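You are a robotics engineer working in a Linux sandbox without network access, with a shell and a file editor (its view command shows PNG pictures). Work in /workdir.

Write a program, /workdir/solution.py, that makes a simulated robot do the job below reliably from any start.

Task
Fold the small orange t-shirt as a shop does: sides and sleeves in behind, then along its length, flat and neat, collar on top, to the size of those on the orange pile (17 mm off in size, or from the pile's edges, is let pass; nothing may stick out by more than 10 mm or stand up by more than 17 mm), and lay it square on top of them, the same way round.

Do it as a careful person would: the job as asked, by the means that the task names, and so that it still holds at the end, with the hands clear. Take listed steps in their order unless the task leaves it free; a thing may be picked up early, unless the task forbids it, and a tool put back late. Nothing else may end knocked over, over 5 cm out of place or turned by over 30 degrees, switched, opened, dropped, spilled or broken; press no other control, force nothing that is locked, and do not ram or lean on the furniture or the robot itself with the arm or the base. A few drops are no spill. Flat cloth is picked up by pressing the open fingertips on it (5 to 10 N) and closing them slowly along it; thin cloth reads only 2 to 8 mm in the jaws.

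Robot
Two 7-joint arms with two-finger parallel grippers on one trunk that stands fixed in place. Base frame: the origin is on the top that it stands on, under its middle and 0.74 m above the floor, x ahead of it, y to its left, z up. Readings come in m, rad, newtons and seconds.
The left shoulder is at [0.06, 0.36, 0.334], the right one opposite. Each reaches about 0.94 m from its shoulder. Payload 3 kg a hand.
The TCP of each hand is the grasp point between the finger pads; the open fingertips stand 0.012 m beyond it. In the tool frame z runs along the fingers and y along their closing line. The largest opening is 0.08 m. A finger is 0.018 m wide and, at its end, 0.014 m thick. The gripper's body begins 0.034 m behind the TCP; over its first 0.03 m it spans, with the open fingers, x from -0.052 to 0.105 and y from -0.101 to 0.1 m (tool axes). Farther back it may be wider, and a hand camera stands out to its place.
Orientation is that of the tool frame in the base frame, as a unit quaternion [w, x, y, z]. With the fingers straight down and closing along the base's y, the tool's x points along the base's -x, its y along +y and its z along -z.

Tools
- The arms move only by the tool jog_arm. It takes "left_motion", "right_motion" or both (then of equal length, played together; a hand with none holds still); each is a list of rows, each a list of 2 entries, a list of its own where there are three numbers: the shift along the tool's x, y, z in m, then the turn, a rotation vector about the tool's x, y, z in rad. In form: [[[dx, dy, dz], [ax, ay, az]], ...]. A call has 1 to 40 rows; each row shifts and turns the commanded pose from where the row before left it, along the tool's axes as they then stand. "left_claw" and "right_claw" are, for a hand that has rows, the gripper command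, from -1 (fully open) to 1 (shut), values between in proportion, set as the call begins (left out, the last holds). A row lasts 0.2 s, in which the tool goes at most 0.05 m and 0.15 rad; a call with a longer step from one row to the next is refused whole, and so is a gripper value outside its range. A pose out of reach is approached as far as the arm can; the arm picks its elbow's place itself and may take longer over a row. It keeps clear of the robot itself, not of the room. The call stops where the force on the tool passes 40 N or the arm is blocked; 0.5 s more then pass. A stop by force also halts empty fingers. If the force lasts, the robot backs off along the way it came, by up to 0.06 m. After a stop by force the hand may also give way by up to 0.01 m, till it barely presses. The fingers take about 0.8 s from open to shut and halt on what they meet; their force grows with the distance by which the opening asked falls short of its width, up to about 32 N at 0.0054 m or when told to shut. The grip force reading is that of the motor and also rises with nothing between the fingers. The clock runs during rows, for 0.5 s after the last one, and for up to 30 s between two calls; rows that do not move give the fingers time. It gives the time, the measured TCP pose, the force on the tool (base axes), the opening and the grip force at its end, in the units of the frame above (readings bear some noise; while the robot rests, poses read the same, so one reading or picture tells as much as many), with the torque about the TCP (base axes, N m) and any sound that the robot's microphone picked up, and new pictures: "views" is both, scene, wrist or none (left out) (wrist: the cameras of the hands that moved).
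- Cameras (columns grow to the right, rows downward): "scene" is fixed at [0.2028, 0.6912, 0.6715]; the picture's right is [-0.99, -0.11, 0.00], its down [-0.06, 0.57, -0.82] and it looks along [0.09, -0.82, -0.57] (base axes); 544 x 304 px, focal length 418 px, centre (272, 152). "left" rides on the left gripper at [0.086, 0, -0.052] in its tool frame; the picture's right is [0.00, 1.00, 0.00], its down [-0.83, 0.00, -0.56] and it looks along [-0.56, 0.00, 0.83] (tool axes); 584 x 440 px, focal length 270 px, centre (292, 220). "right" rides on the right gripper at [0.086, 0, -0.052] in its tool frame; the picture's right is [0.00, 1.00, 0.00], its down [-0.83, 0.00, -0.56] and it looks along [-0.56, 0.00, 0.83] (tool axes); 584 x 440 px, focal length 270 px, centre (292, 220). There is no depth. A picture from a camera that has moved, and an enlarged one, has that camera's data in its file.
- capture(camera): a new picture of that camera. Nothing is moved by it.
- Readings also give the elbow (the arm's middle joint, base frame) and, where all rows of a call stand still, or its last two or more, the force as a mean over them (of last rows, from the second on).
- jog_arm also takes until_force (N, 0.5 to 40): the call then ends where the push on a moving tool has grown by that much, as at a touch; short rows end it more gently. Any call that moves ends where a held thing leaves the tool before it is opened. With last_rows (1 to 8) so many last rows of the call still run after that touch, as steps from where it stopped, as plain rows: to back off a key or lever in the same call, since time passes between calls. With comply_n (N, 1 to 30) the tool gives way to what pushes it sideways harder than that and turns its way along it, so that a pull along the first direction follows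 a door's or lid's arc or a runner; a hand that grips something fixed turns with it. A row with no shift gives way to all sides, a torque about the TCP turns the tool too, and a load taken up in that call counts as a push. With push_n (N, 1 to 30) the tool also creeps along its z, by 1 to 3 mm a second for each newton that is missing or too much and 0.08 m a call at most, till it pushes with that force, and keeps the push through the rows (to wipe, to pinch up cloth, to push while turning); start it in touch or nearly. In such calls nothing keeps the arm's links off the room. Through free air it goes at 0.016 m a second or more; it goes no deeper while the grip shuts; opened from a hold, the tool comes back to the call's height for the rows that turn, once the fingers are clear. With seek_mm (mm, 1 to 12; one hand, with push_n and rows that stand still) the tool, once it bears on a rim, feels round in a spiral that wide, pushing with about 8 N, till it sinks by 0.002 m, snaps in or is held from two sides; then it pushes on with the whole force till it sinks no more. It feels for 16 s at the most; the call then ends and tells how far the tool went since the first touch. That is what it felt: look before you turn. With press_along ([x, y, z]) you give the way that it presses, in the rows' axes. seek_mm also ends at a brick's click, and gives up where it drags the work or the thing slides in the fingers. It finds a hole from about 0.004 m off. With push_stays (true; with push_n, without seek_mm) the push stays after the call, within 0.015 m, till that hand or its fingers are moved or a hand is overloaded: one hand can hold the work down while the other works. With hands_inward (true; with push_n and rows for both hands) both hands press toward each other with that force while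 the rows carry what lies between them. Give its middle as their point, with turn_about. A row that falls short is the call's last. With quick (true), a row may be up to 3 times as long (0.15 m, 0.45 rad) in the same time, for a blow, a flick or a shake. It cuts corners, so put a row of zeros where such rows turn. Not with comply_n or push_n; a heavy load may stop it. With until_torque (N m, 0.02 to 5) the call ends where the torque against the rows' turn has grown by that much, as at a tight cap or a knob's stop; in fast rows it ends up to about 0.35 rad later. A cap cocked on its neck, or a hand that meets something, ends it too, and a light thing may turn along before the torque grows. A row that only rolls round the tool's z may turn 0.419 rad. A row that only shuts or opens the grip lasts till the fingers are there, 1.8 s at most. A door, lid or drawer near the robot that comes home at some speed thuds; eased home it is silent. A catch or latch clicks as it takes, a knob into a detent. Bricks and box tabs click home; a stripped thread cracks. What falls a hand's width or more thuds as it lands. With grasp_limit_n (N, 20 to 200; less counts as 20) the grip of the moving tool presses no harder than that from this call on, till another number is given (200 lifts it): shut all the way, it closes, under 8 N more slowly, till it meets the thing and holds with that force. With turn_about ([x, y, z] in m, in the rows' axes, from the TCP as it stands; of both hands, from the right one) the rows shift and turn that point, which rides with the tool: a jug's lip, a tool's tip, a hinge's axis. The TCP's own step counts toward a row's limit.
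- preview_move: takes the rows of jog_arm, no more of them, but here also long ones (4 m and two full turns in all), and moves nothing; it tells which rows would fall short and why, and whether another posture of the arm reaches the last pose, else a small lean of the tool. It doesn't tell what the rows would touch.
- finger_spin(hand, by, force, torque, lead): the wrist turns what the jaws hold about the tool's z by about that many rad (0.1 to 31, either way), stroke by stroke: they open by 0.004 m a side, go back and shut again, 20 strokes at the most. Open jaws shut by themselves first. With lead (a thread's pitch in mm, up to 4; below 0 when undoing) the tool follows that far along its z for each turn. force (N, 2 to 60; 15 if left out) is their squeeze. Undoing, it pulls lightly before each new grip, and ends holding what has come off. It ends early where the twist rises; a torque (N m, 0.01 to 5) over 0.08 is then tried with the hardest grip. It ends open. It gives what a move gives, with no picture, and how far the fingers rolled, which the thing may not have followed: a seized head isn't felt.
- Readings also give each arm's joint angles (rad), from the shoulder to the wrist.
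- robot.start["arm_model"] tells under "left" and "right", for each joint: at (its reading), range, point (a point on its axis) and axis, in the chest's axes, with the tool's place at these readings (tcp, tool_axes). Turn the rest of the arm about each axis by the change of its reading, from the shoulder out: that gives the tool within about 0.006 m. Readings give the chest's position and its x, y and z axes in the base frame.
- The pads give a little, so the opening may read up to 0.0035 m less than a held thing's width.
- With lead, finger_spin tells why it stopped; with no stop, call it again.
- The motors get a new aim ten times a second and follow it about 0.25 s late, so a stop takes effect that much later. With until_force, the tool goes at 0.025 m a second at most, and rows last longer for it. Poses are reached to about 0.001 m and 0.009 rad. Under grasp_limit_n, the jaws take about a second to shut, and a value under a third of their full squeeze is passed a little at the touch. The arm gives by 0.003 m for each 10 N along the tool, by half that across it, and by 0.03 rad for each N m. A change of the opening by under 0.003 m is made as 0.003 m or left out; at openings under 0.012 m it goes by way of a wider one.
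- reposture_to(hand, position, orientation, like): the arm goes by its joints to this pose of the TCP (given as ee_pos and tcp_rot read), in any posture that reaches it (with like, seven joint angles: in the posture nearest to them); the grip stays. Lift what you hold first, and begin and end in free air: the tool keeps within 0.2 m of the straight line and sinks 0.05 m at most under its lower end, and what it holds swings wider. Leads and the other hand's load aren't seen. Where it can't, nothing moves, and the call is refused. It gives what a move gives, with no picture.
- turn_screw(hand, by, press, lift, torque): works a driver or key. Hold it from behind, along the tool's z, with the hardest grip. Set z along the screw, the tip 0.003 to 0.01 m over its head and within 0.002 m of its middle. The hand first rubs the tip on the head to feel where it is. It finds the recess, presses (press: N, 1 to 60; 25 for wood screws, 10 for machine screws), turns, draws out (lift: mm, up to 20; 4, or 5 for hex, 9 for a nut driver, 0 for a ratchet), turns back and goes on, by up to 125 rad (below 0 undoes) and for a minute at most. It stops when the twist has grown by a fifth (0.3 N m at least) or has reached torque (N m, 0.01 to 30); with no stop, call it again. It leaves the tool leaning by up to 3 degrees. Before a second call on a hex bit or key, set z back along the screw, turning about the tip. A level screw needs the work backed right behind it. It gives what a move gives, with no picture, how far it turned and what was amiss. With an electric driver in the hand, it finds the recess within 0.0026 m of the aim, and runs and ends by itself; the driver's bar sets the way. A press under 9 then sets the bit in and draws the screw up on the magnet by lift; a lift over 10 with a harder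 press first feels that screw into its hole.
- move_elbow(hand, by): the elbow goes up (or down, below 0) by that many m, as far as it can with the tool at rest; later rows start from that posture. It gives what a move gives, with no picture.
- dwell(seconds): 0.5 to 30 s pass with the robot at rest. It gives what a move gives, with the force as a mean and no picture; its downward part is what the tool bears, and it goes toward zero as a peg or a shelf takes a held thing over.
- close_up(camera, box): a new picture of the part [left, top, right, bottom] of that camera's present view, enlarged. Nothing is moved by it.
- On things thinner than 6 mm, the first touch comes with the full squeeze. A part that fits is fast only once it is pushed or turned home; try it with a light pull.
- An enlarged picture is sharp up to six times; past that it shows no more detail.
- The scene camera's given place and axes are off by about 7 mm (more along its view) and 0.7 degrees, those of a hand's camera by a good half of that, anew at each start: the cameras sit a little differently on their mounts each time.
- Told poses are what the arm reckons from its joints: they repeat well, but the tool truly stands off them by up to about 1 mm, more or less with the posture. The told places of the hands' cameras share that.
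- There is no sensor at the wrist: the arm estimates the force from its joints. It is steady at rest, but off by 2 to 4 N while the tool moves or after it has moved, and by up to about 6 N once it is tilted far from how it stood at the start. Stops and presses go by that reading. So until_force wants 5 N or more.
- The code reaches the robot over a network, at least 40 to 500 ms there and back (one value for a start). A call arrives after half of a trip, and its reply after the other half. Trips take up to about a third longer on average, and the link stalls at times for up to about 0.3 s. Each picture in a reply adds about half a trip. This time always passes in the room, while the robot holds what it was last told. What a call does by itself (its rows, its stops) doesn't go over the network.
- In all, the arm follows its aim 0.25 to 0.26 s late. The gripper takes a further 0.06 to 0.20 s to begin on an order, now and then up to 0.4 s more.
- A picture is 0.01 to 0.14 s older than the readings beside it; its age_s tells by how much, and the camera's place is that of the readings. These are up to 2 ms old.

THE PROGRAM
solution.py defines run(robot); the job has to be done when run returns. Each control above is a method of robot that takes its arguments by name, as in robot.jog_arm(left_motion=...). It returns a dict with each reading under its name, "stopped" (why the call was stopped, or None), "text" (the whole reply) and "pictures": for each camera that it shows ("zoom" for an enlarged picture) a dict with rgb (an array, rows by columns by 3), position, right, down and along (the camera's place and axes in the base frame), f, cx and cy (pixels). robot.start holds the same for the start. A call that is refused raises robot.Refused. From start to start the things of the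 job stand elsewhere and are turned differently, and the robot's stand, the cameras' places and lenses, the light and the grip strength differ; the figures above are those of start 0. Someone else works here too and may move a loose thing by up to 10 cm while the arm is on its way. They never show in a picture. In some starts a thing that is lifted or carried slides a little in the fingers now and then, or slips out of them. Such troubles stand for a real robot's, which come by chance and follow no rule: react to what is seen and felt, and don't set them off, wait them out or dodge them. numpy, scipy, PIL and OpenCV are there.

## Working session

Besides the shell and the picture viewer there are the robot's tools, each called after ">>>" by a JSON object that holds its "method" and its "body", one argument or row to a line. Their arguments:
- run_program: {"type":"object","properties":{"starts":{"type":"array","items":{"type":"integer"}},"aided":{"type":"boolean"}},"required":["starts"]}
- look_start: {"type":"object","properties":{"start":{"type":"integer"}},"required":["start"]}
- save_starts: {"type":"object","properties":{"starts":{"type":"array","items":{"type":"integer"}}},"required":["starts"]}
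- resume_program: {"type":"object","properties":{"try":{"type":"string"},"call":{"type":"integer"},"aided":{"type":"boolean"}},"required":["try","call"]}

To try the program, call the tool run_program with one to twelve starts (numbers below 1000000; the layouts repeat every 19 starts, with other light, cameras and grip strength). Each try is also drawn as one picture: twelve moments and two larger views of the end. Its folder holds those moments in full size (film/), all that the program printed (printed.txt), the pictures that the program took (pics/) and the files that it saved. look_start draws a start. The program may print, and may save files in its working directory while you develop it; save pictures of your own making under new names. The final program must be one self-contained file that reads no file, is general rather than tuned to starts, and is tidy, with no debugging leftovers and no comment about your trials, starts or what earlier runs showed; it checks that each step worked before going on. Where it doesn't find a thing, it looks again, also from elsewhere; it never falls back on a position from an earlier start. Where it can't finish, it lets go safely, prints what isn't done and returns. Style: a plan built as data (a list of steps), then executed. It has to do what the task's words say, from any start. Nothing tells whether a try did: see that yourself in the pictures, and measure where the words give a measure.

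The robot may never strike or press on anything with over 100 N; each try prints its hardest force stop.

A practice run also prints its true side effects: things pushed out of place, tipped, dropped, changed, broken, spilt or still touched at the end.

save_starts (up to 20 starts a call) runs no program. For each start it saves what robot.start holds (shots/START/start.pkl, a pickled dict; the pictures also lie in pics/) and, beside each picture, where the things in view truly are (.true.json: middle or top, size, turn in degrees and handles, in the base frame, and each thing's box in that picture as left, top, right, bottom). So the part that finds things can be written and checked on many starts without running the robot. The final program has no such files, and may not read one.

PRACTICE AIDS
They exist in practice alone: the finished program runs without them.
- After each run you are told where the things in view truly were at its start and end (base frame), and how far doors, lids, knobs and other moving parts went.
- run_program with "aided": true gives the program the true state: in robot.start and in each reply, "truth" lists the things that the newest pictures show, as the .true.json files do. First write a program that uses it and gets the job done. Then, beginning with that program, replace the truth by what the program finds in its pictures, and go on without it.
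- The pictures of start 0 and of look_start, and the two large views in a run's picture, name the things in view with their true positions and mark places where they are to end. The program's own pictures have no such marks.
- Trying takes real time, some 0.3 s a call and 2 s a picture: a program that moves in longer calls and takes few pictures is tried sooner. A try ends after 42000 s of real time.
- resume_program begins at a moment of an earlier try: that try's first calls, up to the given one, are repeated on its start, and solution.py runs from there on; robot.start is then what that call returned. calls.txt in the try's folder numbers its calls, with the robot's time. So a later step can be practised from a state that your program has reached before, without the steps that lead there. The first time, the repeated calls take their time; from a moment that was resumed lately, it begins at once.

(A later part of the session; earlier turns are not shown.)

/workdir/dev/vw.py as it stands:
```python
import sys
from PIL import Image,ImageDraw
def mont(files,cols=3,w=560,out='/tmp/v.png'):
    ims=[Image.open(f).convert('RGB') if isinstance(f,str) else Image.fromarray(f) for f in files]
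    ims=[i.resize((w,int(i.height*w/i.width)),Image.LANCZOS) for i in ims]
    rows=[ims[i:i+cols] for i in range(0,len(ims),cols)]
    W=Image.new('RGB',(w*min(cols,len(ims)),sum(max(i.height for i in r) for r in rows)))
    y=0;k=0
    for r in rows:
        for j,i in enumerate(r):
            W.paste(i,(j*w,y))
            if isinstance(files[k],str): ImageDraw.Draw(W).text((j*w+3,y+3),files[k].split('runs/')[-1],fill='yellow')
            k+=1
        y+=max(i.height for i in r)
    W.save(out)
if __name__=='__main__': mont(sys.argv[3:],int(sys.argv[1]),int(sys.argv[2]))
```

```bash
cd /workdir; grep -n "def take_fold_line" -A 42 /tmp/src_bak_4/c_job.py; ls runs | tail -30; for d in runs/047*; do echo $d; grep -E "PRINT|flat |strip|END" $d/log.txt | cut -c1-170; done
```

```text
336:def take_fold_line(job):
337-    """Pinch up a ridge at both ends of the line where the free side is to be folded."""
338-    shirt, corner, sleeve = see_flat(job)
339-    frame = job.flat.frame
340-    hem, shoulder = shirt.round_from(corner, HEM_IN)[0], shirt.round_from(sleeve, -SHOULDER_IN)[0]
341-    pinch_side(job, hem + 0.014 * frame.along, shoulder - 0.014 * frame.along, frame.angle, BOTH_PLIES)
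342-
343-
344-def lay_folded(job):
345-    """Hang the shirt taut by that line and lay it on its other face, with the side on top."""
346-    rig, site, edge = job.rig, job.site, job.half_strip
347-
348-    def station(short, z, lean=0, gap=0.378):
349-        """By the way that is left to the fold's place, the height, and the right hand's lean."""
350-        return {LEFT: (site.at(0.014, edge - short, z), leaning(facing(site.angle - 180), -site.across, lean / 3)),
351-                RIGHT: (site.at(0.014 + gap, edge - short, z), leaning(facing(site.angle), -site.across, lean))}
352-
353-    lift = [(0.2, 0.12, 0, 0.36), (0.2, 0.3), (0.3, 0.41), (0.47, 0.41)]
354-    sweep = [(0.47, 0.39), (0.41, 0.35), (0.28, 0.26, 8), (0.15, 0.16, 18), (0.06, 0.085, 22),
355-             (0.012, 0.045, 22), (0.004, 0.032, 22), (0.012, 0.022, 22, 0.374)]
356-    rig.follow([station(*row) for row in lift], step=0.04, rest=4)
357-    rig.follow([station(*row) for row in sweep], step=0.03)
358-    rig.release({LEFT: -0.012 * site.along, RIGHT: 0.012 * site.along})
359-
360-
361-def check_flat(job):
362-    see_flat(job)
363-    job.layings += 1
364-    if job.flat.fault and job.layings >= 3:
365-        raise Setback(job.flat.fault)
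366-    return take_fold_line if job.flat.fault else None
367-
368-
369-def take_free_side(job):
370-    frame, corner, tip = job.flat[:3]
371-    pinch_side(job, frame.at(*corner + (HEM_GRIP, 0.007)), frame.at(*tip + (-0.006, 0.008)), frame.angle - 180)
372-
373-
374-def fold_second_side(job):
375-    """Draw the shirt to the table's edge by the held side, then fold that side over."""
376-    rig, site = job.rig, job.strip_site
377-    upright, paths = facing(site.angle - 180), {}
378-    for hand, along, lean, height, tuck in ((LEFT, HEM_GRIP, 15, 0.028, 0.005), (RIGHT, SLEEVE_GRIP, 30, 0.042, 0.006)):
045_start18
045_start4
045_start7
045_start9
046_start13
046_start17
046_start18
046_start3
046_start7
046_start9
047_start0
047_start12
047_start13
047_start18
047_start2
047_start3
047_start7
047_start9
048_start19
048_start20
048_start21
048_start22
048_start24
048_start26
048_start28
048_start31
048_start32
048_start33
048_start36
048_start37
runs/047_start0
STEP lay_flat call 67 t=119 real 893 ('l', 0.0025) ('r', 0.0022)
   flat [ 0.533 -0.133  0.   ] 176.4 [ 0.007 -0.133] [ 0.34  -0.249] it lies face up
STEP check_flat call 89 t=175 real 1300
   pic 14_check_flat open 0.68 top 0.039 corners [[ 0.501 -0.144  0.004] [ 0.469 -0.238  0.002] [ 0.211 -0.288  0.005] [ 0.17  -0.139  0.028] [ 0.107 -0.064  0.002]]
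   flat [ 0.52  -0.122  0.   ] 173.1 [ 0.077 -0.184] [ 0.285 -0.212] the fold is crooked, the fold is off its line, the hem's corner is tucked in, the sleeve is not sprea
PRINT Could not check that it lies flat: the shirt has not opened out.
PRINT Could not take the corner of its hem: the right hand does not hold a sleeve's end.
PRINT Could not pick it up by a sleeve: no cloth in the right hand.
PRINT Could not take the corner of its hem: the right hand does not hold a sleeve's end.
PRINT Could not take the corner of its hem: the right hand does not hold a sleeve's end.
PRINT Could not take the corner of its hem: the right hand does not hold a sleeve's end.
PRINT Could not take the corner of its hem: the right hand does not hold a sleeve's end.
PRINT Could not take the corner of its hem: the right hand does not hold a sleeve's end.
PRINT Could not take the corner of its hem: the right hand does not hold a sleeve's end.
PRINT Could not take the corner of its hem: the right hand does not hold a sleeve's end.
PRINT Could not take the corner of its hem: the right hand does not hold a sleeve's end.
END real 4266
runs/047_start12
STEP lay_flat call 67 t=134 real 974 ('l', 0.0023) ('r', 0.0023)
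   flat [ 0.538 -0.137  0.   ] 175.6 [ 0.008 -0.117] [ 0.322 -0.245] it lies face up, the fold is crooked
STEP check_flat call 89 t=199 real 1436
   pic 14_check_flat open 0.69 top 0.033 corners [[ 0.509 -0.15   0.004] [ 0.465 -0.243  0.002] [ 0.198 -0.28   0.004] [ 0.178 -0.147  0.012] [ 0.099 -0.057  0.002]]
   flat [ 0.522 -0.13   0.   ] 171.4 [ 0.081 -0.196] [ 0.294 -0.203] the fold is crooked, the fold is off its line, the hem's corner is tucked in
PRINT Could not check that it lies flat: the shirt has not opened out.
PRINT Could not take the corner of its hem: the right hand does not hold a sleeve's end.
PRINT Could not take the corner of its hem: the right hand does not hold a sleeve's end.
PRINT Could not take the corner of its hem: the right hand does not hold a sleeve's end.
PRINT Could not take the corner of its hem: the right hand does not hold a sleeve's end.
PRINT Could not take the corner of its hem: the right hand does not hold a sleeve's end.
PRINT Could not take the corner of its hem: the right hand does not hold a sleeve's end.
PRINT Could not take the corner of its hem: the right hand does not hold a sleeve's end.
PRINT Could not take the corner of its hem: the right hand does not hold a sleeve's end.
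END real 4305
runs/047_start13
STEP lay_flat call 61 t=113 real 821 ('l', 0.0029) ('r', 0.0021)
   flat [ 0.534 -0.218  0.   ] 163.4 [ 0.017 -0.144] [ 0.221 -0.225] its length is off, the sleeve is not spread
PRINT Could not take it along the line of the first fold: the shirt has not opened out.
PRINT Could not take the other sleeve: the left hand does not hold the hem's corner.
PRINT Could not take the corner of its hem: the right hand does not hold a sleeve's end.
PRINT Could not take the corner of its hem: the right hand does not hold a sleeve's end.
STEP lay_flat call 201 t=366 real 2701 ('l', 0.0023) ('r', 0.0026)
   flat [ 0.506 -0.187  0.   ] 168.6 [ 0.025 -0.172] [ 0.227 -0.225] its length is off, the fold is crooked, the sleeve is not spread
PRINT Could not take it along the line of the first fold: the shirt has not opened out.
PRINT Could not take the corner of its hem: the right hand does not hold a sleeve's end.
PRINT Could not take the corner of its hem: the right hand does not hold a sleeve's end.
PRINT Could not take the corner of its hem: the right hand does not hold a sleeve's end.
END real 4304
runs/047_start18
PRINT Could not pick it up by a sleeve: no cloth in the right hand.
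PRINT Could not take the corner of its hem: the right hand does not hold a sleeve's end.
PRINT Could not take the corner of its hem: the right hand does not hold a sleeve's end.
PRINT Could not take the corner of its hem: the right hand does not hold a sleeve's end.
PRINT Could not take the corner of its hem: the right hand does not hold a sleeve's end.
PRINT Could not take the corner of its hem: the right hand does not hold a sleeve's end.
STEP lay_flat call 209 t=413 real 2982 ('l', 0.0023) ('r', 0.0023)
   flat [ 0.493 -0.189  0.   ] 170.9 [ 0.097 -0.197] [ 0.319 -0.19 ] its length is off, the fold is crooked, the hem's corner is tucked in, the sleeve is not spread
PRINT Could not take it along the line of the first fold: the right hand did not get to its place.
PRINT Could not take the corner of its hem: the right hand does not hold a sleeve's end.
PRINT Could not take the corner of its hem: the right hand does not hold a sleeve's end.
PRINT Could not take the corner of its hem: the right hand does not hold a sleeve's end.
END real 4365
runs/047_start2
STEP lay_flat call 51 t=105 real 738 ('l', 0.0028) ('r', 0.0031)
   flat [ 0.527 -0.17   0.   ] 174.9 [ 0.018 -0.163] [ 0.35  -0.227] it lies face up, the fold is crooked, the sleeve is not spread
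STEP check_flat call 70 t=159 real 1141
   pic 12_check_flat open 0.72 top 0.024 corners [[ 0.542 -0.139  0.006] [ 0.506 -0.304  0.007] [ 0.162 -0.329  0.006] [ 0.191 -0.163  0.012] [ 0.115 -0.077  0.002]]
   flat [ 0.534 -0.169  0.   ] 169.0 [ 0.003 -0.147] [ 0.333 -0.228] 
   strip [ 0.48  -0.278  0.   ] 178.9 [0.426 0.174]
   strip [ 0.357 -0.271  0.   ] 177.1 [0.22  0.186]
   strip [ 0.265 -0.122  0.   ] 273.5 [0.219 0.188]
PRINT The shirt is folded and lies on the pile.
END real 2245
runs/047_start3
STEP lay_flat call 61 t=130 real 930 ('l', 0.0018) ('r', 0.0024)
   flat [ 0.532 -0.171  0.   ] 173.9 [ 0.017 -0.155] [ 0.348 -0.239] it lies face up, the sleeve is not spread
STEP check_flat call 80 t=192 real 1394
   pic 14_check_flat open 0.68 top 0.030 corners [[ 0.523 -0.137  0.005] [ 0.486 -0.292  0.002] [ 0.162 -0.323  0.007] [ 0.18  -0.174  0.022] [ 0.108 -0.073  0.002]]
   flat [ 0.524 -0.172  0.   ] 168.2 [ 0.017 -0.143] [ 0.322 -0.224] 
   strip [ 0.485 -0.283  0.   ] 178.5 [0.431 0.158]
PRINT Could not fold it along its length: the left hand did not get to its place.
END real 1730
runs/047_start7
STEP lay_flat call 61 t=134 real 924 ('l', 0.0029) ('r', 0.0024)
   flat [ 0.545 -0.12   0.   ] 175.0 [ 0.008 -0.154] [ 0.337 -0.247] it lies face up
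STEP check_flat call 80 t=193 real 1373
   pic 14_check_flat open 0.71 top 0.023 corners [[ 0.53  -0.114  0.007] [ 0.499 -0.262  0.002] [ 0.173 -0.284  0.004] [ 0.18  -0.131  0.012] [ 0.11  -0.043  0.002]]
   flat [ 0.533 -0.125  0.   ] 169.5 [ 0.005 -0.145] [ 0.324 -0.225] 
   strip [ 0.473 -0.232  0.   ] 179.0 [0.432 0.176]
   strip [ 0.354 -0.23   0.   ] 178.8 [0.215 0.187]
   strip [ 0.271 -0.122  0.   ] 272.7 [0.214 0.188]
PRINT Could not slide the pile back: the fingers met something beside the board.
END real 2392
runs/047_start9
STEP lay_flat call 61 t=118 real 820 ('l', 0.0025) ('r', 0.0025)
   flat [ 0.533 -0.173  0.   ] 173.9 [ 0.026 -0.152] [ 0.325 -0.244] it lies face up, the hem's corner is tucked in
STEP check_flat call 80 t=172 real 1221
   pic 14_check_flat open 0.71 top 0.032 corners [[ 0.528 -0.16   0.011] [ 0.5   -0.308  0.002] [ 0.174 -0.322  0.006] [ 0.192 -0.177  0.012] [ 0.111 -0.086  0.002]]
   flat [ 0.53  -0.167  0.   ] 169.3 [ 0.004 -0.142] [ 0.315 -0.228] 
   strip [ 0.471 -0.279  0.   ] 178.1 [0.425 0.161]
   strip [ 0.348 -0.281  0.   ] 177.7 [0.211 0.172]
   strip [ 0.274 -0.122  0.   ] 272.2 [0.209 0.172]
PRINT The shirt is folded and lies on the pile.
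END real 2122
```

```bash
cd /workdir; for d in runs/048*; do echo $d; grep -E "PRINT|flat |strip|END|lowest|corner |STEP take_fold_line" $d/log.txt | cut -c1-150 | head -24; done
```

```text
runs/048_start19
   lowest [-0.041 -0.037 -0.509] -138
STEP take_hem_corner call 53 t=107 real 832 ('r', 0.0017)
   pic 13_take_hem_corner open 0.35 top 0.180 corners [[ 0.281 -0.276  0.009] [ 0.378 -0.113  0.002] [ 0.398 -0.293  0.013] [ 0.103 -0.325  0.174] [ 0
   corner [ 0.377 -0.113  0.   ] 8 angle 110 cuff False span 0.340 yaw -85
   corner [ 0.252 -0.149  0.   ] 148 angle 113 cuff True span 0.235 yaw -85
STEP lay_flat call 73 t=143 real 1260 ('l', 0.0027) ('r', 0.0022)
STEP take_fold_line call 78 t=160 real 1462
   flat [ 0.534 -0.153  0.   ] 169.5 [-0.016 -0.137] [ 0.302 -0.248] it lies face up, its length is off
STEP check_flat call 95 t=201 real 1803
   pic 16_check_flat open 0.67 top 0.023 corners [[ 0.518 -0.098  0.006] [ 0.513 -0.206  0.002] [ 0.177 -0.307  0.008] [ 0.177 -0.141  0.013] [ 0.108 
   flat [ 0.525 -0.122  0.   ] 172.0 [-0.01  -0.106] [ 0.316 -0.236] the fold is off its line
STEP take_fold_line call 98 t=208 real 1813
   flat [ 0.525 -0.122  0.   ] 172.0 [-0.009 -0.106] [ 0.317 -0.236] the fold is off its line
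STEP check_flat call 114 t=245 real 2183
   pic 18_check_flat open 0.66 top 0.027 corners [[ 0.506 -0.235  0.002] [ 0.511 -0.096  0.006] [ 0.163 -0.148  0.014] [ 0.179 -0.296  0.011] [ 0.11  
   flat [ 0.524 -0.137  0.   ] 172.7 [ 0.008 -0.136] [ 0.319 -0.21 ] it lies face up
STEP take_fold_line call 117 t=252 real 2191
   flat [ 0.524 -0.137  0.   ] 172.4 [ 0.007 -0.135] [ 0.318 -0.211] it lies face up
STEP check_flat call 130 t=284 real 2456
   pic 20_check_flat open 0.64 top 0.033 corners [[ 0.528 -0.097  0.007] [ 0.506 -0.202  0.002] [ 0.173 -0.272  0.011] [ 0.187 -0.143  0.015] [ 0.115 
   flat [ 0.528 -0.13   0.   ] 171.5 [ 0.005 -0.121] [ 0.326 -0.2  ] the sleeve is not spread
PRINT Could not check that it lies flat: the sleeve is not spread.
   lowest [ 0.055 -0.037 -0.518] -33
STEP take_hem_corner call 159 t=340 real 2778 ('r', 0.0028)
runs/048_start20
   lowest [-0.019 -0.035 -0.514] -118
STEP take_hem_corner call 47 t=99 real 658 ('r', 0.0019)
   pic 13_take_hem_corner open 0.36 top 0.183 corners [[ 0.219 -0.24   0.015] [ 0.43  -0.154  0.002] [ 0.29  -0.197  0.001] [ 0.09  -0.316  0.176] [ 0
   corner [ 0.432 -0.147  0.   ] 25 angle 113 cuff False span 0.371 yaw 195
   corner [ 0.199 -0.15   0.   ] 149 angle 115 cuff True span 0.285 yaw 195
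STEP lay_flat call 67 t=139 real 1081 ('l', 0.0027) ('r', 0.0024)
STEP take_fold_line call 72 t=156 real 1240
   flat [ 0.541 -0.134  0.   ] 174.3 [ 0.013 -0.152] [ 0.325 -0.253] it lies face up
STEP check_flat call 89 t=199 real 1598
   pic 16_check_flat open 0.68 top 0.027 corners [[ 0.517 -0.127  0.006] [ 0.503 -0.228  0.004] [ 0.178 -0.303  0.004] [ 0.163 -0.132  0.013] [ 0.105 
   flat [ 0.52 -0.13  0.  ] 170.7 [-0.006 -0.115] [ 0.301 -0.232] the fold is off its line
STEP take_fold_line call 92 t=206 real 1607
   flat [ 0.52 -0.13  0.  ] 170.8 [-0.005 -0.116] [ 0.302 -0.232] the fold is off its line
PRINT Could not take it along the line of the first fold: no cloth in the left hand.
   lowest [ 0.018  0.026 -0.444] 56
STEP take_hem_corner call 128 t=280 real 2245 ('r', 0.0031)
   pic 22_take_hem_corner open 0.28 top 0.173 corners [[ 0.154 -0.335  0.166] [ 0.184 -0.18   0.01 ] [ 0.415 -0.218  0.008] [ 0.327 -0.204  0.002] [ 0
   corner [ 0.393 -0.135  0.   ] 39 angle 142 cuff False span 0.308 yaw -80
PRINT Could not take the corner of its hem: the right hand does not hold a sleeve's end.
   lowest [-0.064  0.004 -0.48 ] 176
STEP take_hem_corner call 158 t=343 real 2767 ('r', 0.0027)
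   pic 27_take_hem_corner open 0.24 top 0.180 corners [[ 0.382 -0.175  0.002] [ 0.205 -0.221  0.002] [ 0.064 -0.303  0.064] [ 0.312 -0.243  0.022] [ 0
   corner [ 0.385 -0.18   0.   ] 14 angle 110 cuff False span 0.302 yaw 161
   lowest [ 0.033  0.042 -0.472] 52
runs/048_start21
   lowest [-0.005 -0.04  -0.517] -97
STEP take_hem_corner call 47 t=90 real 730 ('r', 0.0018)
   pic 13_take_hem_corner open 0.32 top 0.182 corners [[ 0.235 -0.264  0.011] [ 0.407 -0.149  0.002] [ 0.323 -0.261  0.001] [ 0.094 -0.356  0.175] [ 0
   corner [ 0.404 -0.14   0.   ] 42 angle 107 cuff True span 0.368 yaw 51
PRINT Could not take the corner of its hem: the right hand does not hold a sleeve's end.
   lowest [-0.022 -0.053 -0.491] -112
STEP take_hem_corner call 77 t=146 real 1213 ('r', 0.0026)
   pic 18_take_hem_corner open 0.41 top 0.187 corners [[ 0.18  -0.318  0.02 ] [ 0.103 -0.342  0.173] [ 0.191 -0.33   0.001] [ 0.399 -0.117  0.008] [ 0
   corner [ 0.396 -0.115  0.   ] 49 angle 118 cuff True span 0.372 yaw 95
PRINT Could not take the corner of its hem: the right hand does not hold a sleeve's end.
   lowest [-0.051  0.05  -0.503] 136
STEP take_hem_corner call 107 t=203 real 1717 ('r', 0.0024)
   pic 23_take_hem_corner open 0.32 top 0.191 corners [[ 0.214 -0.262  0.007] [ 0.343 -0.104  0.002] [ 0.312 -0.33   0.001] [ 0.097 -0.35   0.184] [ 0
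   corner [ 0.357 -0.124  0.   ] 25 angle 156 cuff False span 0.342 yaw 195
   lowest [ 0.053  0.045 -0.512] 41
STEP take_hem_corner call 119 t=231 real 1981 ('r', 0.0024)
   pic 26_take_hem_corner open 0.32 top 0.189 corners [[ 0.209 -0.259  0.008] [ 0.361 -0.11   0.002] [ 0.31  -0.31   0.001] [ 0.099 -0.354  0.182] [ 0
   corner [ 0.363 -0.115  0.   ] 45 angle 138 cuff False span 0.353 yaw 195
PRINT Could not take the corner of its hem: the hem's corner does not trail.
   lowest [-0.035 -0.05  -0.482] -125
STEP take_hem_corner call 149 t=289 real 2441 ('r', 0.0026)
   pic 31_take_hem_corner open 0.34 top 0.186 corners [[ 0.132 -0.305  0.002] [ 0.11  -0.344  0.171] [ 0.308 -0.318  0.001] [ 0.414 -0.128  0.016] [ 0
   corner [ 0.415 -0.132  0.   ] 54 angle 131 cuff True span 0.370 yaw 118
PRINT Could not take the corner of its hem: the right hand does not hold a sleeve's end.
runs/048_start22
   lowest [ 0.001 -0.049 -0.514] -89
STEP take_hem_corner call 47 t=90 real 624 ('r', 0.002)
   pic 13_take_hem_corner open 0.34 top 0.183 corners [[ 0.238 -0.274  0.011] [ 0.417 -0.147  0.002] [ 0.321 -0.247  0.001] [ 0.093 -0.359  0.176] [ 0
   corner [ 0.414 -0.147  0.   ] 46 angle 105 cuff False span 0.374 yaw 50
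   corner [ 0.204 -0.155  0.   ] 148 angle 112 cuff True span 0.281 yaw 50
STEP lay_flat call 67 t=124 real 1027 ('l', 0.0023) ('r', 0.0026)
STEP take_fold_line call 72 t=145 real 1232
   flat [ 0.526 -0.159  0.   ] 175.7 [ 0.022 -0.177] [ 0.349 -0.242] it lies face up, its length is off
STEP check_flat call 89 t=186 real 1689
   pic 16_check_flat open 0.56 top 0.036 corners [[ 0.494 -0.106  0.008] [ 0.477 -0.255  0.004] [ 0.155 -0.295  0.005] [ 0.165 -0.165  0.026] [ 0.203 
   flat [ 0.498 -0.138  0.   ] 174.0 [ 0.008 -0.128] [ 0.318 -0.201] its length is off, the fold is off its line
STEP take_fold_line call 92 t=193 real 1698
   flat [ 0.498 -0.138  0.   ] 174.0 [ 0.009 -0.129] [ 0.318 -0.202] its length is off, the fold is off its line
PRINT Could not take it along the line of the first fold: no cloth in the left hand.
   lowest [-0.088 -0.008 -0.473] -175
STEP take_hem_corner call 128 t=265 real 2355 ('r', 0.0026)
   pic 22_take_hem_corner open 0.31 top 0.174 corners [[ 0.107 -0.355  0.096] [ 0.187 -0.302  0.014] [ 0.38  -0.215  0.001] [ 0.353 -0.204  0.045] [ 0
   corner [ 0.399 -0.189  0.   ] 22 angle 117 cuff False span 0.321 yaw 178
   corner [ 0.361 -0.117  0.   ] 163 angle 139 cuff False span 0.123 yaw 178
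PRINT Could not take the other sleeve: the left hand does not hold the hem's corner.
   lowest [ 0.035 -0.063 -0.492] -61
STEP take_hem_corner call 174 t=351 real 3166 ('r', 0.0029)
   pic 28_take_hem_corner open 0.31 top 0.183 corners [[ 0.259 -0.201  0.004] [ 0.396 -0.168  0.005] [ 0.255 -0.258  0.001] [ 0.091 -0.359  0.178] [ 0
   corner [ 0.386 -0.139  0.   ] 52 angle 112 cuff False span 0.349 yaw 33
runs/048_start24
   lowest [-0.02  -0.036 -0.515] -119
STEP take_hem_corner call 47 t=90 real 670 ('r', 0.0021)
   pic 13_take_hem_corner open 0.39 top 0.185 corners [[ 0.216 -0.263  0.009] [ 0.427 -0.164  0.002] [ 0.303 -0.223  0.001] [ 0.091 -0.355  0.176] [ 0
   corner [ 0.425 -0.164  0.   ] 27 angle 117 cuff False span 0.376 yaw 195
   corner [ 0.208 -0.149  0.   ] 149 angle 114 cuff True span 0.276 yaw 195
STEP lay_flat call 67 t=132 real 1153 ('l', 0.0025) ('r', 0.0021)
STEP take_fold_line call 72 t=150 real 1350
   flat [ 0.536 -0.169  0.   ] 174.5 [ 0.009 -0.171] [ 0.336 -0.259] it lies face up
STEP check_flat call 89 t=190 real 1675
   pic 16_check_flat open 0.67 top 0.039 corners [[ 0.5   -0.153  0.004] [ 0.445 -0.267  0.002] [ 0.18  -0.322  0.005] [ 0.161 -0.171  0.011] [ 0.101 
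   flat [ 0.504 -0.16   0.   ] 173.2 [ 0.075 -0.199] [ 0.298 -0.212] the fold is crooked, the fold is off its line, the hem's corner is tucked in
STEP take_fold_line call 92 t=197 real 1684
   flat [ 0.504 -0.16   0.   ] 173.2 [ 0.075 -0.199] [ 0.298 -0.212] the fold is crooked, the fold is off its line, the hem's corner is tucked in
STEP check_flat call 108 t=233 real 2039
   pic 18_check_flat open 0.57 top 0.041 corners [[ 0.516 -0.188  0.002] [ 0.516 -0.078  0.006] [ 0.195 -0.171  0.012] [ 0.232 -0.313  0.008] [ 0.117 
   flat [ 0.523 -0.16   0.   ] 173.3 [ 0.023 -0.124] [ 0.268 -0.188] it lies face up, the fold is crooked, the fold is off its line, the sleeve is not
STEP take_fold_line call 111 t=240 real 2048
   flat [ 0.523 -0.16   0.   ] 173.2 [ 0.023 -0.124] [ 0.268 -0.188] it lies face up, the fold is crooked, the fold is off its line, the sleeve is not
STEP check_flat call 127 t=278 real 2425
   pic 20_check_flat open 0.56 top 0.038 corners [[ 0.535 -0.078  0.009] [ 0.513 -0.163  0.002] [ 0.226 -0.281  0.007] [ 0.204 -0.158  0.023] [ 0.11  
   flat [ 0.521 -0.154  0.   ] 174.1 [ 0.015 -0.112] [ 0.281 -0.163] the fold is crooked, the fold is off its line
PRINT Could not check that it lies flat: the fold is crooked, the fold is off its line.
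   lowest [-0.035  0.002 -0.442] 176
STEP take_hem_corner call 158 t=338 real 2776 ('r', 0.0021)
runs/048_start26
   lowest [-0.007 -0.04  -0.517] -100
STEP take_hem_corner call 47 t=96 real 633 ('r', 0.0022)
   pic 13_take_hem_corner open 0.32 top 0.182 corners [[ 0.249 -0.229  0.019] [ 0.426 -0.139  0.002] [ 0.311 -0.228  0.001] [ 0.093 -0.315  0.175] [ 0
   corner [ 0.426 -0.134  0.   ] 42 angle 110 cuff False span 0.369 yaw 195
   corner [ 0.212 -0.147  0.   ] 146 angle 116 cuff True span 0.271 yaw 195
STEP lay_flat call 67 t=135 real 1108 ('l', 0.0033) ('r', 0.0026)
STEP take_fold_line call 72 t=152 real 1292
   flat [ 0.538 -0.137  0.   ] 174.4 [ 0.002 -0.138] [ 0.326 -0.244] it lies face up
STEP check_flat call 89 t=190 real 1585
   pic 16_check_flat open 0.67 top 0.032 corners [[ 0.503 -0.132  0.008] [ 0.452 -0.238  0.002] [ 0.204 -0.269  0.008] [ 0.156 -0.146  0.016] [ 0.1   
   flat [ 0.509 -0.118  0.   ] 173.6 [ 0.087 -0.209] [ 0.282 -0.19 ] the fold is crooked, the fold is off its line, the hem's corner is tucked in, the
PRINT Could not check that it lies flat: the shirt has not opened out.
   lowest [-0.022  0.058 -0.457] 111
STEP take_hem_corner call 118 t=252 real 1963 ('r', 0.003)
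   pic 21_take_hem_corner open 0.28 top 0.176 corners [[ 0.134 -0.327  0.095] [ 0.198 -0.321  0.013] [ 0.302 -0.262  0.006] [ 0.281 -0.145  0.001] [ 0
   corner [ 0.418 -0.181  0.   ] 18 angle 94 cuff False span 0.317 yaw 195
PRINT Could not take the corner of its hem: the right hand does not hold a sleeve's end.
PRINT Could not pick it up by a sleeve: no cloth in the right hand.
   lowest [ 0.005 -0.013 -0.477] -67
STEP take_hem_corner call 166 t=338 real 2515 ('r', 0.0033)
   pic 29_take_hem_corner open 0.27 top 0.178 corners [[ 0.359 -0.231  0.01 ] [ 0.307 -0.259  0.002] [ 0.124 -0.35   0.006] [ 0.226 -0.295  0.045] [ 0
   corner [ 0.371 -0.171  0.   ] 37 angle 139 cuff False span 0.291 yaw 36
   lowest [-0.009  0.009 -0.479] 136
STEP take_hem_corner call 178 t=368 real 2775 ('r', 0.003)
runs/048_start28
   lowest [-0.028 -0.011 -0.512] -158
STEP take_hem_corner call 47 t=88 real 626 ('r', 0.0024)
   pic 13_take_hem_corner open 0.27 top 0.188 corners [[ 0.257 -0.279  0.01 ] [ 0.38  -0.156  0.002] [ 0.351 -0.279  0.001] [ 0.1   -0.365  0.175] [ 0
   corner [ 0.374 -0.143  0.   ] 47 angle 104 cuff False span 0.344 yaw -85
   corner [ 0.216 -0.161  0.   ] 154 angle 118 cuff True span 0.273 yaw -85
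STEP lay_flat call 69 t=123 real 1063 ('l', 0.0043) ('r', 0.0025)
STEP take_fold_line call 74 t=139 real 1257
   flat [ 0.557 -0.212  0.   ] 165.7 [-0.008 -0.043] [ 0.277 -0.235] it lies face up, the fold is crooked, the fold is off its line, the hem's corner 
STEP check_flat call 91 t=180 real 1641
   pic 16_check_flat open 0.53 top 0.030 corners [[ 0.511 -0.168  0.007] [ 0.531 -0.149  0.009] [ 0.232 -0.325  0.01 ] [ 0.161 -0.182  0.01 ] [ 0.119 
   flat [ 0.522 -0.178  0.   ] 170.0 [ 0.004 -0.007] [ 0.259 -0.194] the fold is crooked, the fold is off its line, the sleeve is not spread
STEP take_fold_line call 94 t=187 real 1650
   flat [ 0.522 -0.178  0.   ] 170.0 [ 0.004 -0.007] [ 0.259 -0.194] the fold is crooked, the fold is off its line, the sleeve is not spread
STEP check_flat call 107 t=219 real 2013
   pic 18_check_flat open 0.44 top 0.058 corners [[ 0.446 -0.088  0.058] [ 0.499 -0.122  0.004] [ 0.192 -0.184  0.019] [ 0.284 -0.303  0.005] [ 0.132 
   flat [ 0.51  -0.174  0.   ] 171.0 [0.001 0.001] [ 0.209 -0.158] it lies face up, its length is off, the fold is crooked, the fold is off its line, 
STEP take_fold_line call 110 t=226 real 2023
   flat [ 0.51  -0.174  0.   ] 171.0 [0.001 0.001] [ 0.209 -0.158] it lies face up, its length is off, the fold is crooked, the fold is off its line, 
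STEP check_flat call 123 t=259 real 2425
   pic 20_check_flat open 0.34 top 0.049 corners [[ 0.495 -0.006  0.003] [ 0.496 -0.141  0.004] [ 0.161 -0.059  0.025] [ 0.19  -0.189  0.005] [ 0.133 
   flat [ 0.494 -0.154  0.   ] 170.9 [ 0.018 -0.032] [ 0.287 -0.085] it lies face up, its length is off, the fold is crooked, the fold is off its line
PRINT Could not check that it lies flat: it lies face up, its length is off, the fold is crooked, the fold is off its line, the sleeve is not spread.
   lowest [ 0.006 -0.065 -0.497] -85
STEP take_hem_corner call 152 t=313 real 2723 ('r', 0.0022)
runs/048_start31
   lowest [-0.007 -0.036 -0.508] -101
STEP take_hem_corner call 53 t=104 real 730 ('r', 0.0019)
   pic 13_take_hem_corner open 0.36 top 0.182 corners [[ 0.24  -0.223  0.015] [ 0.418 -0.179  0.002] [ 0.275 -0.197  0.001] [ 0.089 -0.313  0.176] [ 0
   corner [ 0.427 -0.168  0.   ] 16 angle 110 cuff False span 0.357 yaw 195
   corner [ 0.2   -0.149  0.   ] 147 angle 115 cuff True span 0.284 yaw 195
STEP lay_flat call 73 t=143 real 1174 ('l', 0.0025) ('r', 0.0021)
STEP take_fold_line call 78 t=160 real 1365
   flat [ 0.541 -0.139  0.   ] 171.8 [ 0.002 -0.12 ] [ 0.321 -0.258] it lies face up
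PRINT Could not take it along the line of the first fold: no cloth in the left hand.
   lowest [ 0.009 -0.026 -0.474] -70
STEP take_hem_corner call 115 t=238 real 1942 ('r', 0.0016)
   pic 20_take_hem_corner open 0.28 top 0.171 corners [[ 0.194 -0.23   0.045] [ 0.13  -0.274  0.095] [ 0.31  -0.146  0.028] [ 0.297 -0.215  0.001] [ 0
   corner [ 0.404 -0.176  0.   ] 21 angle 152 cuff False span 0.316 yaw 47
   lowest [ 0.031  0.043 -0.486] 54
STEP take_hem_corner call 127 t=268 real 2205 ('r', 0.0016)
   pic 23_take_hem_corner open 0.27 top 0.176 corners [[ 0.17  -0.226  0.029] [ 0.117 -0.279  0.094] [ 0.282 -0.141  0.019] [ 0.302 -0.24   0.001] [ 0
   corner [ 0.393 -0.137  0.   ] 34 angle 93 cuff False span 0.331 yaw 64
   corner [ 0.329 -0.112  0.   ] 162 angle 125 cuff False span 0.150 yaw 64
PRINT Could not take the other sleeve: the left hand does not hold the hem's corner.
   lowest [ 0.048 -0.056 -0.432] -49
STEP take_hem_corner call 173 t=360 real 3032 ('r', 0.0023)
   pic 29_take_hem_corner open 0.31 top 0.161 corners [[ 0.298 -0.158  0.009] [ 0.38  -0.196  0.004] [ 0.252 -0.293  0.01 ] [ 0.125 -0.183  0.005] [ 0
   corner [ 0.446 -0.173  0.   ] 11 angle 120 cuff False span 0.332 yaw 11
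PRINT Could not take the corner of its hem: the right hand does not hold a sleeve's end.
runs/048_start32
   lowest [-0.003 -0.04  -0.507] -94
STEP take_hem_corner call 47 t=90 real 610 ('r', 0.0022)
   pic 13_take_hem_corner open 0.38 top 0.186 corners [[ 0.257 -0.258  0.024] [ 0.419 -0.173  0.002] [ 0.282 -0.227  0.001] [ 0.093 -0.357  0.176] [ 0
   corner [ 0.422 -0.166  0.   ] 25 angle 120 cuff False span 0.372 yaw 195
   corner [ 0.204 -0.149  0.   ] 149 angle 119 cuff True span 0.281 yaw 195
STEP lay_flat call 67 t=132 real 1082 ('l', 0.0029) ('r', 0.0022)
STEP take_fold_line call 72 t=152 real 1323
   flat [ 0.537 -0.169  0.   ] 174.8 [ 0.008 -0.159] [ 0.329 -0.248] it lies face up
STEP check_flat call 89 t=193 real 1660
   pic 16_check_flat open 0.67 top 0.027 corners [[ 0.523 -0.155  0.008] [ 0.506 -0.274  0.004] [ 0.182 -0.324  0.007] [ 0.173 -0.174  0.012] [ 0.109 
   flat [ 0.523 -0.166  0.   ] 171.7 [ 0.003 -0.13 ] [ 0.313 -0.213] 
   strip [ 0.475 -0.28   0.   ] 177.5 [0.419 0.17 ]
   strip [ 0.361 -0.279  0.   ] 178.5 [0.21  0.185]
PRINT Could not bring the pile within reach: the arm was stopped: stopped in row 6 (left hand): the force on the tool passed its limit at 57 N (the re
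END real 2322
runs/048_start33
   lowest [-0.015 -0.037 -0.515] -112
STEP take_hem_corner call 47 t=100 real 1362 ('r', 0.0019)
   pic 13_take_hem_corner open 0.37 top 0.183 corners [[ 0.232 -0.239  0.016] [ 0.425 -0.153  0.002] [ 0.287 -0.202  0.001] [ 0.091 -0.308  0.177] [ 0
   corner [ 0.424 -0.146  0.   ] 31 angle 129 cuff False span 0.361 yaw 195
   corner [ 0.208 -0.15   0.   ] 148 angle 118 cuff True span 0.277 yaw 195
STEP lay_flat call 67 t=144 real 1868 ('l', 0.0022) ('r', 0.0022)
STEP take_fold_line call 72 t=162 real 2037
   flat [ 0.537 -0.145  0.   ] 170.9 [ 0.002 -0.126] [ 0.309 -0.234] it lies face up
PRINT Could not take it along the line of the first fold: no cloth in the left hand.
   lowest [ 0.027 -0.018 -0.443] -33
STEP take_hem_corner call 109 t=241 real 2573 ('r', 0.003)
   pic 20_take_hem_corner open 0.32 top 0.167 corners [[ 0.14  -0.181  0.002] [ 0.155 -0.274  0.111] [ 0.351 -0.298  0.001] [ 0.376 -0.151  0.008] [ 0
   corner [ 0.401 -0.187  0.   ] 30 angle 176 cuff False span 0.287 yaw 29
PRINT Could not take the corner of its hem: the right hand does not hold a sleeve's end.
   lowest [-0.047 -0.023 -0.49 ] -154
STEP take_hem_corner call 139 t=302 real 3077 ('r', 0.003)
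   pic 25_take_hem_corner open 0.32 top 0.189 corners [[ 0.274 -0.315  0.005] [ 0.373 -0.11   0.002] [ 0.276 -0.233  0.001] [ 0.128 -0.329  0.178] [ 0
   corner [ 0.371 -0.095  0.   ] 44 angle 111 cuff False span 0.337 yaw 129
   corner [ 0.23  -0.205  0.   ] 157 angle 117 cuff True span 0.281 yaw 129
STEP lay_flat call 159 t=346 real 3507 ('l', 0.0022) ('r', 0.0022)
STEP take_fold_line call 164 t=368 real 3749
   flat [ 0.534 -0.115  0.   ] 176.6 [ 0.014 -0.138] [ 0.34  -0.231] it lies face up
STEP check_flat call 181 t=412 real 4191
   pic 28_check_flat open 0.67 top 0.029 corners [[ 0.507 -0.117  0.005] [ 0.461 -0.214  0.002] [ 0.194 -0.276  0.011] [ 0.159 -0.141  0.009] [ 0.106 
runs/048_start36
PRINT Could not pick it up by a sleeve: no cloth in the right hand.
   lowest [-0.047 -0.03  -0.412] -147
STEP take_hem_corner call 67 t=133 real 1190 ('r', 0.0023)
   pic 16_take_hem_corner open 0.29 top 0.152 corners [[ 0.416 -0.192  0.002] [ 0.204 -0.211  0.002] [ 0.139 -0.345  0.019] [ 0.303 -0.233  0.001] [ 0
   corner [ 0.414 -0.193  0.   ] 14 angle 112 cuff False span 0.294 yaw 132
PRINT Could not take the corner of its hem: the right hand does not hold a sleeve's end.
   lowest [-0.006  0.02  -0.51 ] 107
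STEP take_hem_corner call 97 t=204 real 1842 ('r', 0.0026)
   pic 21_take_hem_corner open 0.29 top 0.189 corners [[ 0.107 -0.346  0.177] [ 0.227 -0.326  0.007] [ 0.378 -0.195  0.012] [ 0.158 -0.322  0.001] [ 0
   corner [ 0.375 -0.195  0.   ] 2 angle 124 cuff True span 0.315 yaw 195
PRINT Could not take the corner of its hem: the right hand does not hold a sleeve's end.
   lowest [-0.051  0.011 -0.505] 167
STEP take_hem_corner call 127 t=270 real 2417 ('r', 0.0029)
   pic 26_take_hem_corner open 0.32 top 0.191 corners [[ 0.384 -0.161  0.002] [ 0.186 -0.216  0.008] [ 0.082 -0.349  0.182] [ 0.3   -0.272  0.001] [ 0
   corner [ 0.384 -0.155  0.   ] 48 angle 117 cuff False span 0.344 yaw 159
   corner [ 0.287 -0.168  0.   ] 153 angle 119 cuff True span 0.213 yaw 159
STEP lay_flat call 147 t=313 real 2918 ('l', 0.0034) ('r', 0.0023)
STEP take_fold_line call 152 t=331 real 3135
   flat [ 0.481 -0.211  0.   ] 162.7 [ 0.014 -0.134] [ 0.148 -0.213] it lies face up, its length is off, the sleeve is not spread
PRINT Could not take it along the line of the first fold: the shirt has not opened out.
   lowest [-0.003  0.029 -0.498] 95
STEP take_hem_corner call 181 t=389 real 3441 ('r', 0.0029)
   pic 33_take_hem_corner open 0.31 top 0.184 corners [[ 0.363 -0.136  0.002] [ 0.245 -0.193  0.016] [ 0.097 -0.343  0.173] [ 0.412 -0.217  0.011] [ 0
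   corner [ 0.391 -0.176  0.   ] 40 angle 108 cuff False span 0.337 yaw -45
runs/048_start37
   lowest [-0.032 -0.028 -0.514] -138
STEP take_hem_corner call 53 t=106 real 801 ('r', 0.0018)
   pic 13_take_hem_corner open 0.38 top 0.180 corners [[ 0.267 -0.278  0.006] [ 0.39  -0.15   0.002] [ 0.385 -0.303  0.002] [ 0.103 -0.362  0.173] [ 0
   corner [ 0.381 -0.143  0.   ] 8 angle 138 cuff False span 0.346 yaw -85
   lowest [ 0.001  0.041 -0.527] 89
STEP take_hem_corner call 65 t=134 real 1082 ('r', 0.0014)
   pic 16_take_hem_corner open 0.33 top 0.182 corners [[ 0.269 -0.296  0.01 ] [ 0.389 -0.137  0.002] [ 0.401 -0.299  0.004] [ 0.102 -0.362  0.176] [ 0
   corner [ 0.386 -0.14   0.   ] 9 angle 132 cuff False span 0.353 yaw -85
   corner [ 0.264 -0.141  0.   ] 146 angle 116 cuff True span 0.222 yaw -85
STEP lay_flat call 85 t=172 real 1536 ('l', 0.0036) ('r', 0.0025)
STEP take_fold_line call 90 t=188 real 1724
   flat [ 0.473 -0.205  0.   ] 167.6 [-0.007 -0.118] [ 0.259 -0.229] its length is off, the fold is off its line, the sleeve is not spread
STEP check_flat call 104 t=226 real 2031
   pic 19_check_flat open 0.65 top 0.031 corners [[ 0.475 -0.143  0.006] [ 0.466 -0.24   0.002] [ 0.134 -0.323  0.01 ] [ 0.13  -0.181  0.012] [ 0.066 
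   flat [ 0.469 -0.162  0.   ] 171.8 [-0.004 -0.097] [ 0.302 -0.214] the fold is off its line
STEP take_fold_line call 107 t=234 real 2042
   flat [ 0.469 -0.162  0.   ] 171.8 [-0.004 -0.097] [ 0.303 -0.214] the fold is off its line
STEP check_flat call 120 t=267 real 2330
   pic 21_check_flat open 0.61 top 0.032 corners [[ 0.487 -0.234  0.002] [ 0.467 -0.132  0.007] [ 0.146 -0.19   0.018] [ 0.16  -0.321  0.007] [ 0.073 
   flat [ 0.479 -0.173  0.   ] 170.9 [-0.01  -0.082] [ 0.288 -0.198] the fold is crooked, the fold is off its line, the sleeve is not spread
STEP take_fold_line call 123 t=275 real 2341
   flat [ 0.479 -0.173  0.   ] 170.9 [-0.01  -0.082] [ 0.288 -0.198] the fold is crooked, the fold is off its line, the sleeve is not spread
STEP check_flat call 136 t=308 real 2621
   pic 23_check_flat open 0.62 top 0.030 corners [[ 0.475 -0.132  0.008] [ 0.462 -0.245  0.002] [ 0.129 -0.303  0.007] [ 0.146 -0.187  0.014] [ 0.069 
```

```bash
cd /workdir; ls runs/048_start22/*.pkl runs/048_start31/*.pkl | xargs -n1 basename | tr '\n' ' '; python3 dev/v2.py 4 400 o 0.27 -0.22 0.27 0.004 runs/048_start22/2[3-5]*.pkl runs/048_start22/29*.pkl runs/048_start31/2[4-6]*.pkl runs/048_start31/17*.pkl
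```

```text
01_survey.pkl 02_align_cameras.pkl 03_align_cameras.pkl 04_align_cameras.pkl 05_align_cameras.pkl 06_bring_into_reach.pkl 07_pick_up.pkl 08_pick_up.pkl 09_make_room.pkl 10_make_room.pkl 11_see_hanging.pkl 12_see_hanging.pkl 13_take_hem_corner.pkl 14_take_other_sleeve.pkl 15_take_fold_line.pkl 16_check_flat.pkl 17_take_fold_line.pkl 18_pick_up.pkl 19_pick_up.pkl 20_see_hanging.pkl 21_see_hanging.pkl 22_take_hem_corner.pkl 23_take_other_sleeve.pkl 24_pick_up.pkl 25_pick_up.pkl 26_see_hanging.pkl 27_see_hanging.pkl 28_take_hem_corner.pkl 29_take_other_sleeve.pkl 30_take_fold_line.pkl 31_check_flat.pkl 32_take_fold_line.pkl 33_pick_up.pkl 34_pick_up.pkl 35_see_hanging.pkl 36_see_hanging.pkl 37_take_hem_corner.pkl 38_pick_up.pkl 39_pick_up.pkl 40_see_hanging.pkl 41_see_hanging.pkl 01_survey.pkl 02_align_cameras.pkl 03_align_cameras.pkl 04_align_cameras.pkl 05_align_cameras.pkl 06_bring_into_reach.pkl 07_pick_up.pkl 08_pick_up.pkl 09_make_room.pkl 10_make_room.pkl 11_see_hanging.pkl 12_see_hanging.pkl 13_take_hem_corner.pkl 14_take_other_sleeve.pkl 15_take_fold_line.pkl 16_pick_up.pkl 17_pick_up.pkl 18_see_hanging.pkl 19_see_hanging.pkl 20_take_hem_corner.pkl 21_see_hanging.pkl 22_see_hanging.pkl 23_take_hem_corner.pkl 24_take_other_sleeve.pkl 25_pick_up.pkl 26_pick_up.pkl 27_see_hanging.pkl 28_see_hanging.pkl 29_take_hem_corner.pkl 30_pick_up.pkl 31_pick_up.pkl 32_see_hanging.pkl 33_see_hanging.pkl 34_take_hem_corner.pkl 35_pick_up.pkl 36_pick_up.pkl 37_see_hanging.pkl 38_see_hanging.pkl 39_take_hem_corner.pkl 40_see_hanging.pkl 41_see_hanging.pkl 42_take_hem_corner.pkl 43_pick_up.pkl 44_pick_up.pkl 45_see_hanging.pkl 46_see_hanging.pkl 47_take_hem_corner.pkl 48_pick_up.pkl 49_pick_up.pkl 
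```

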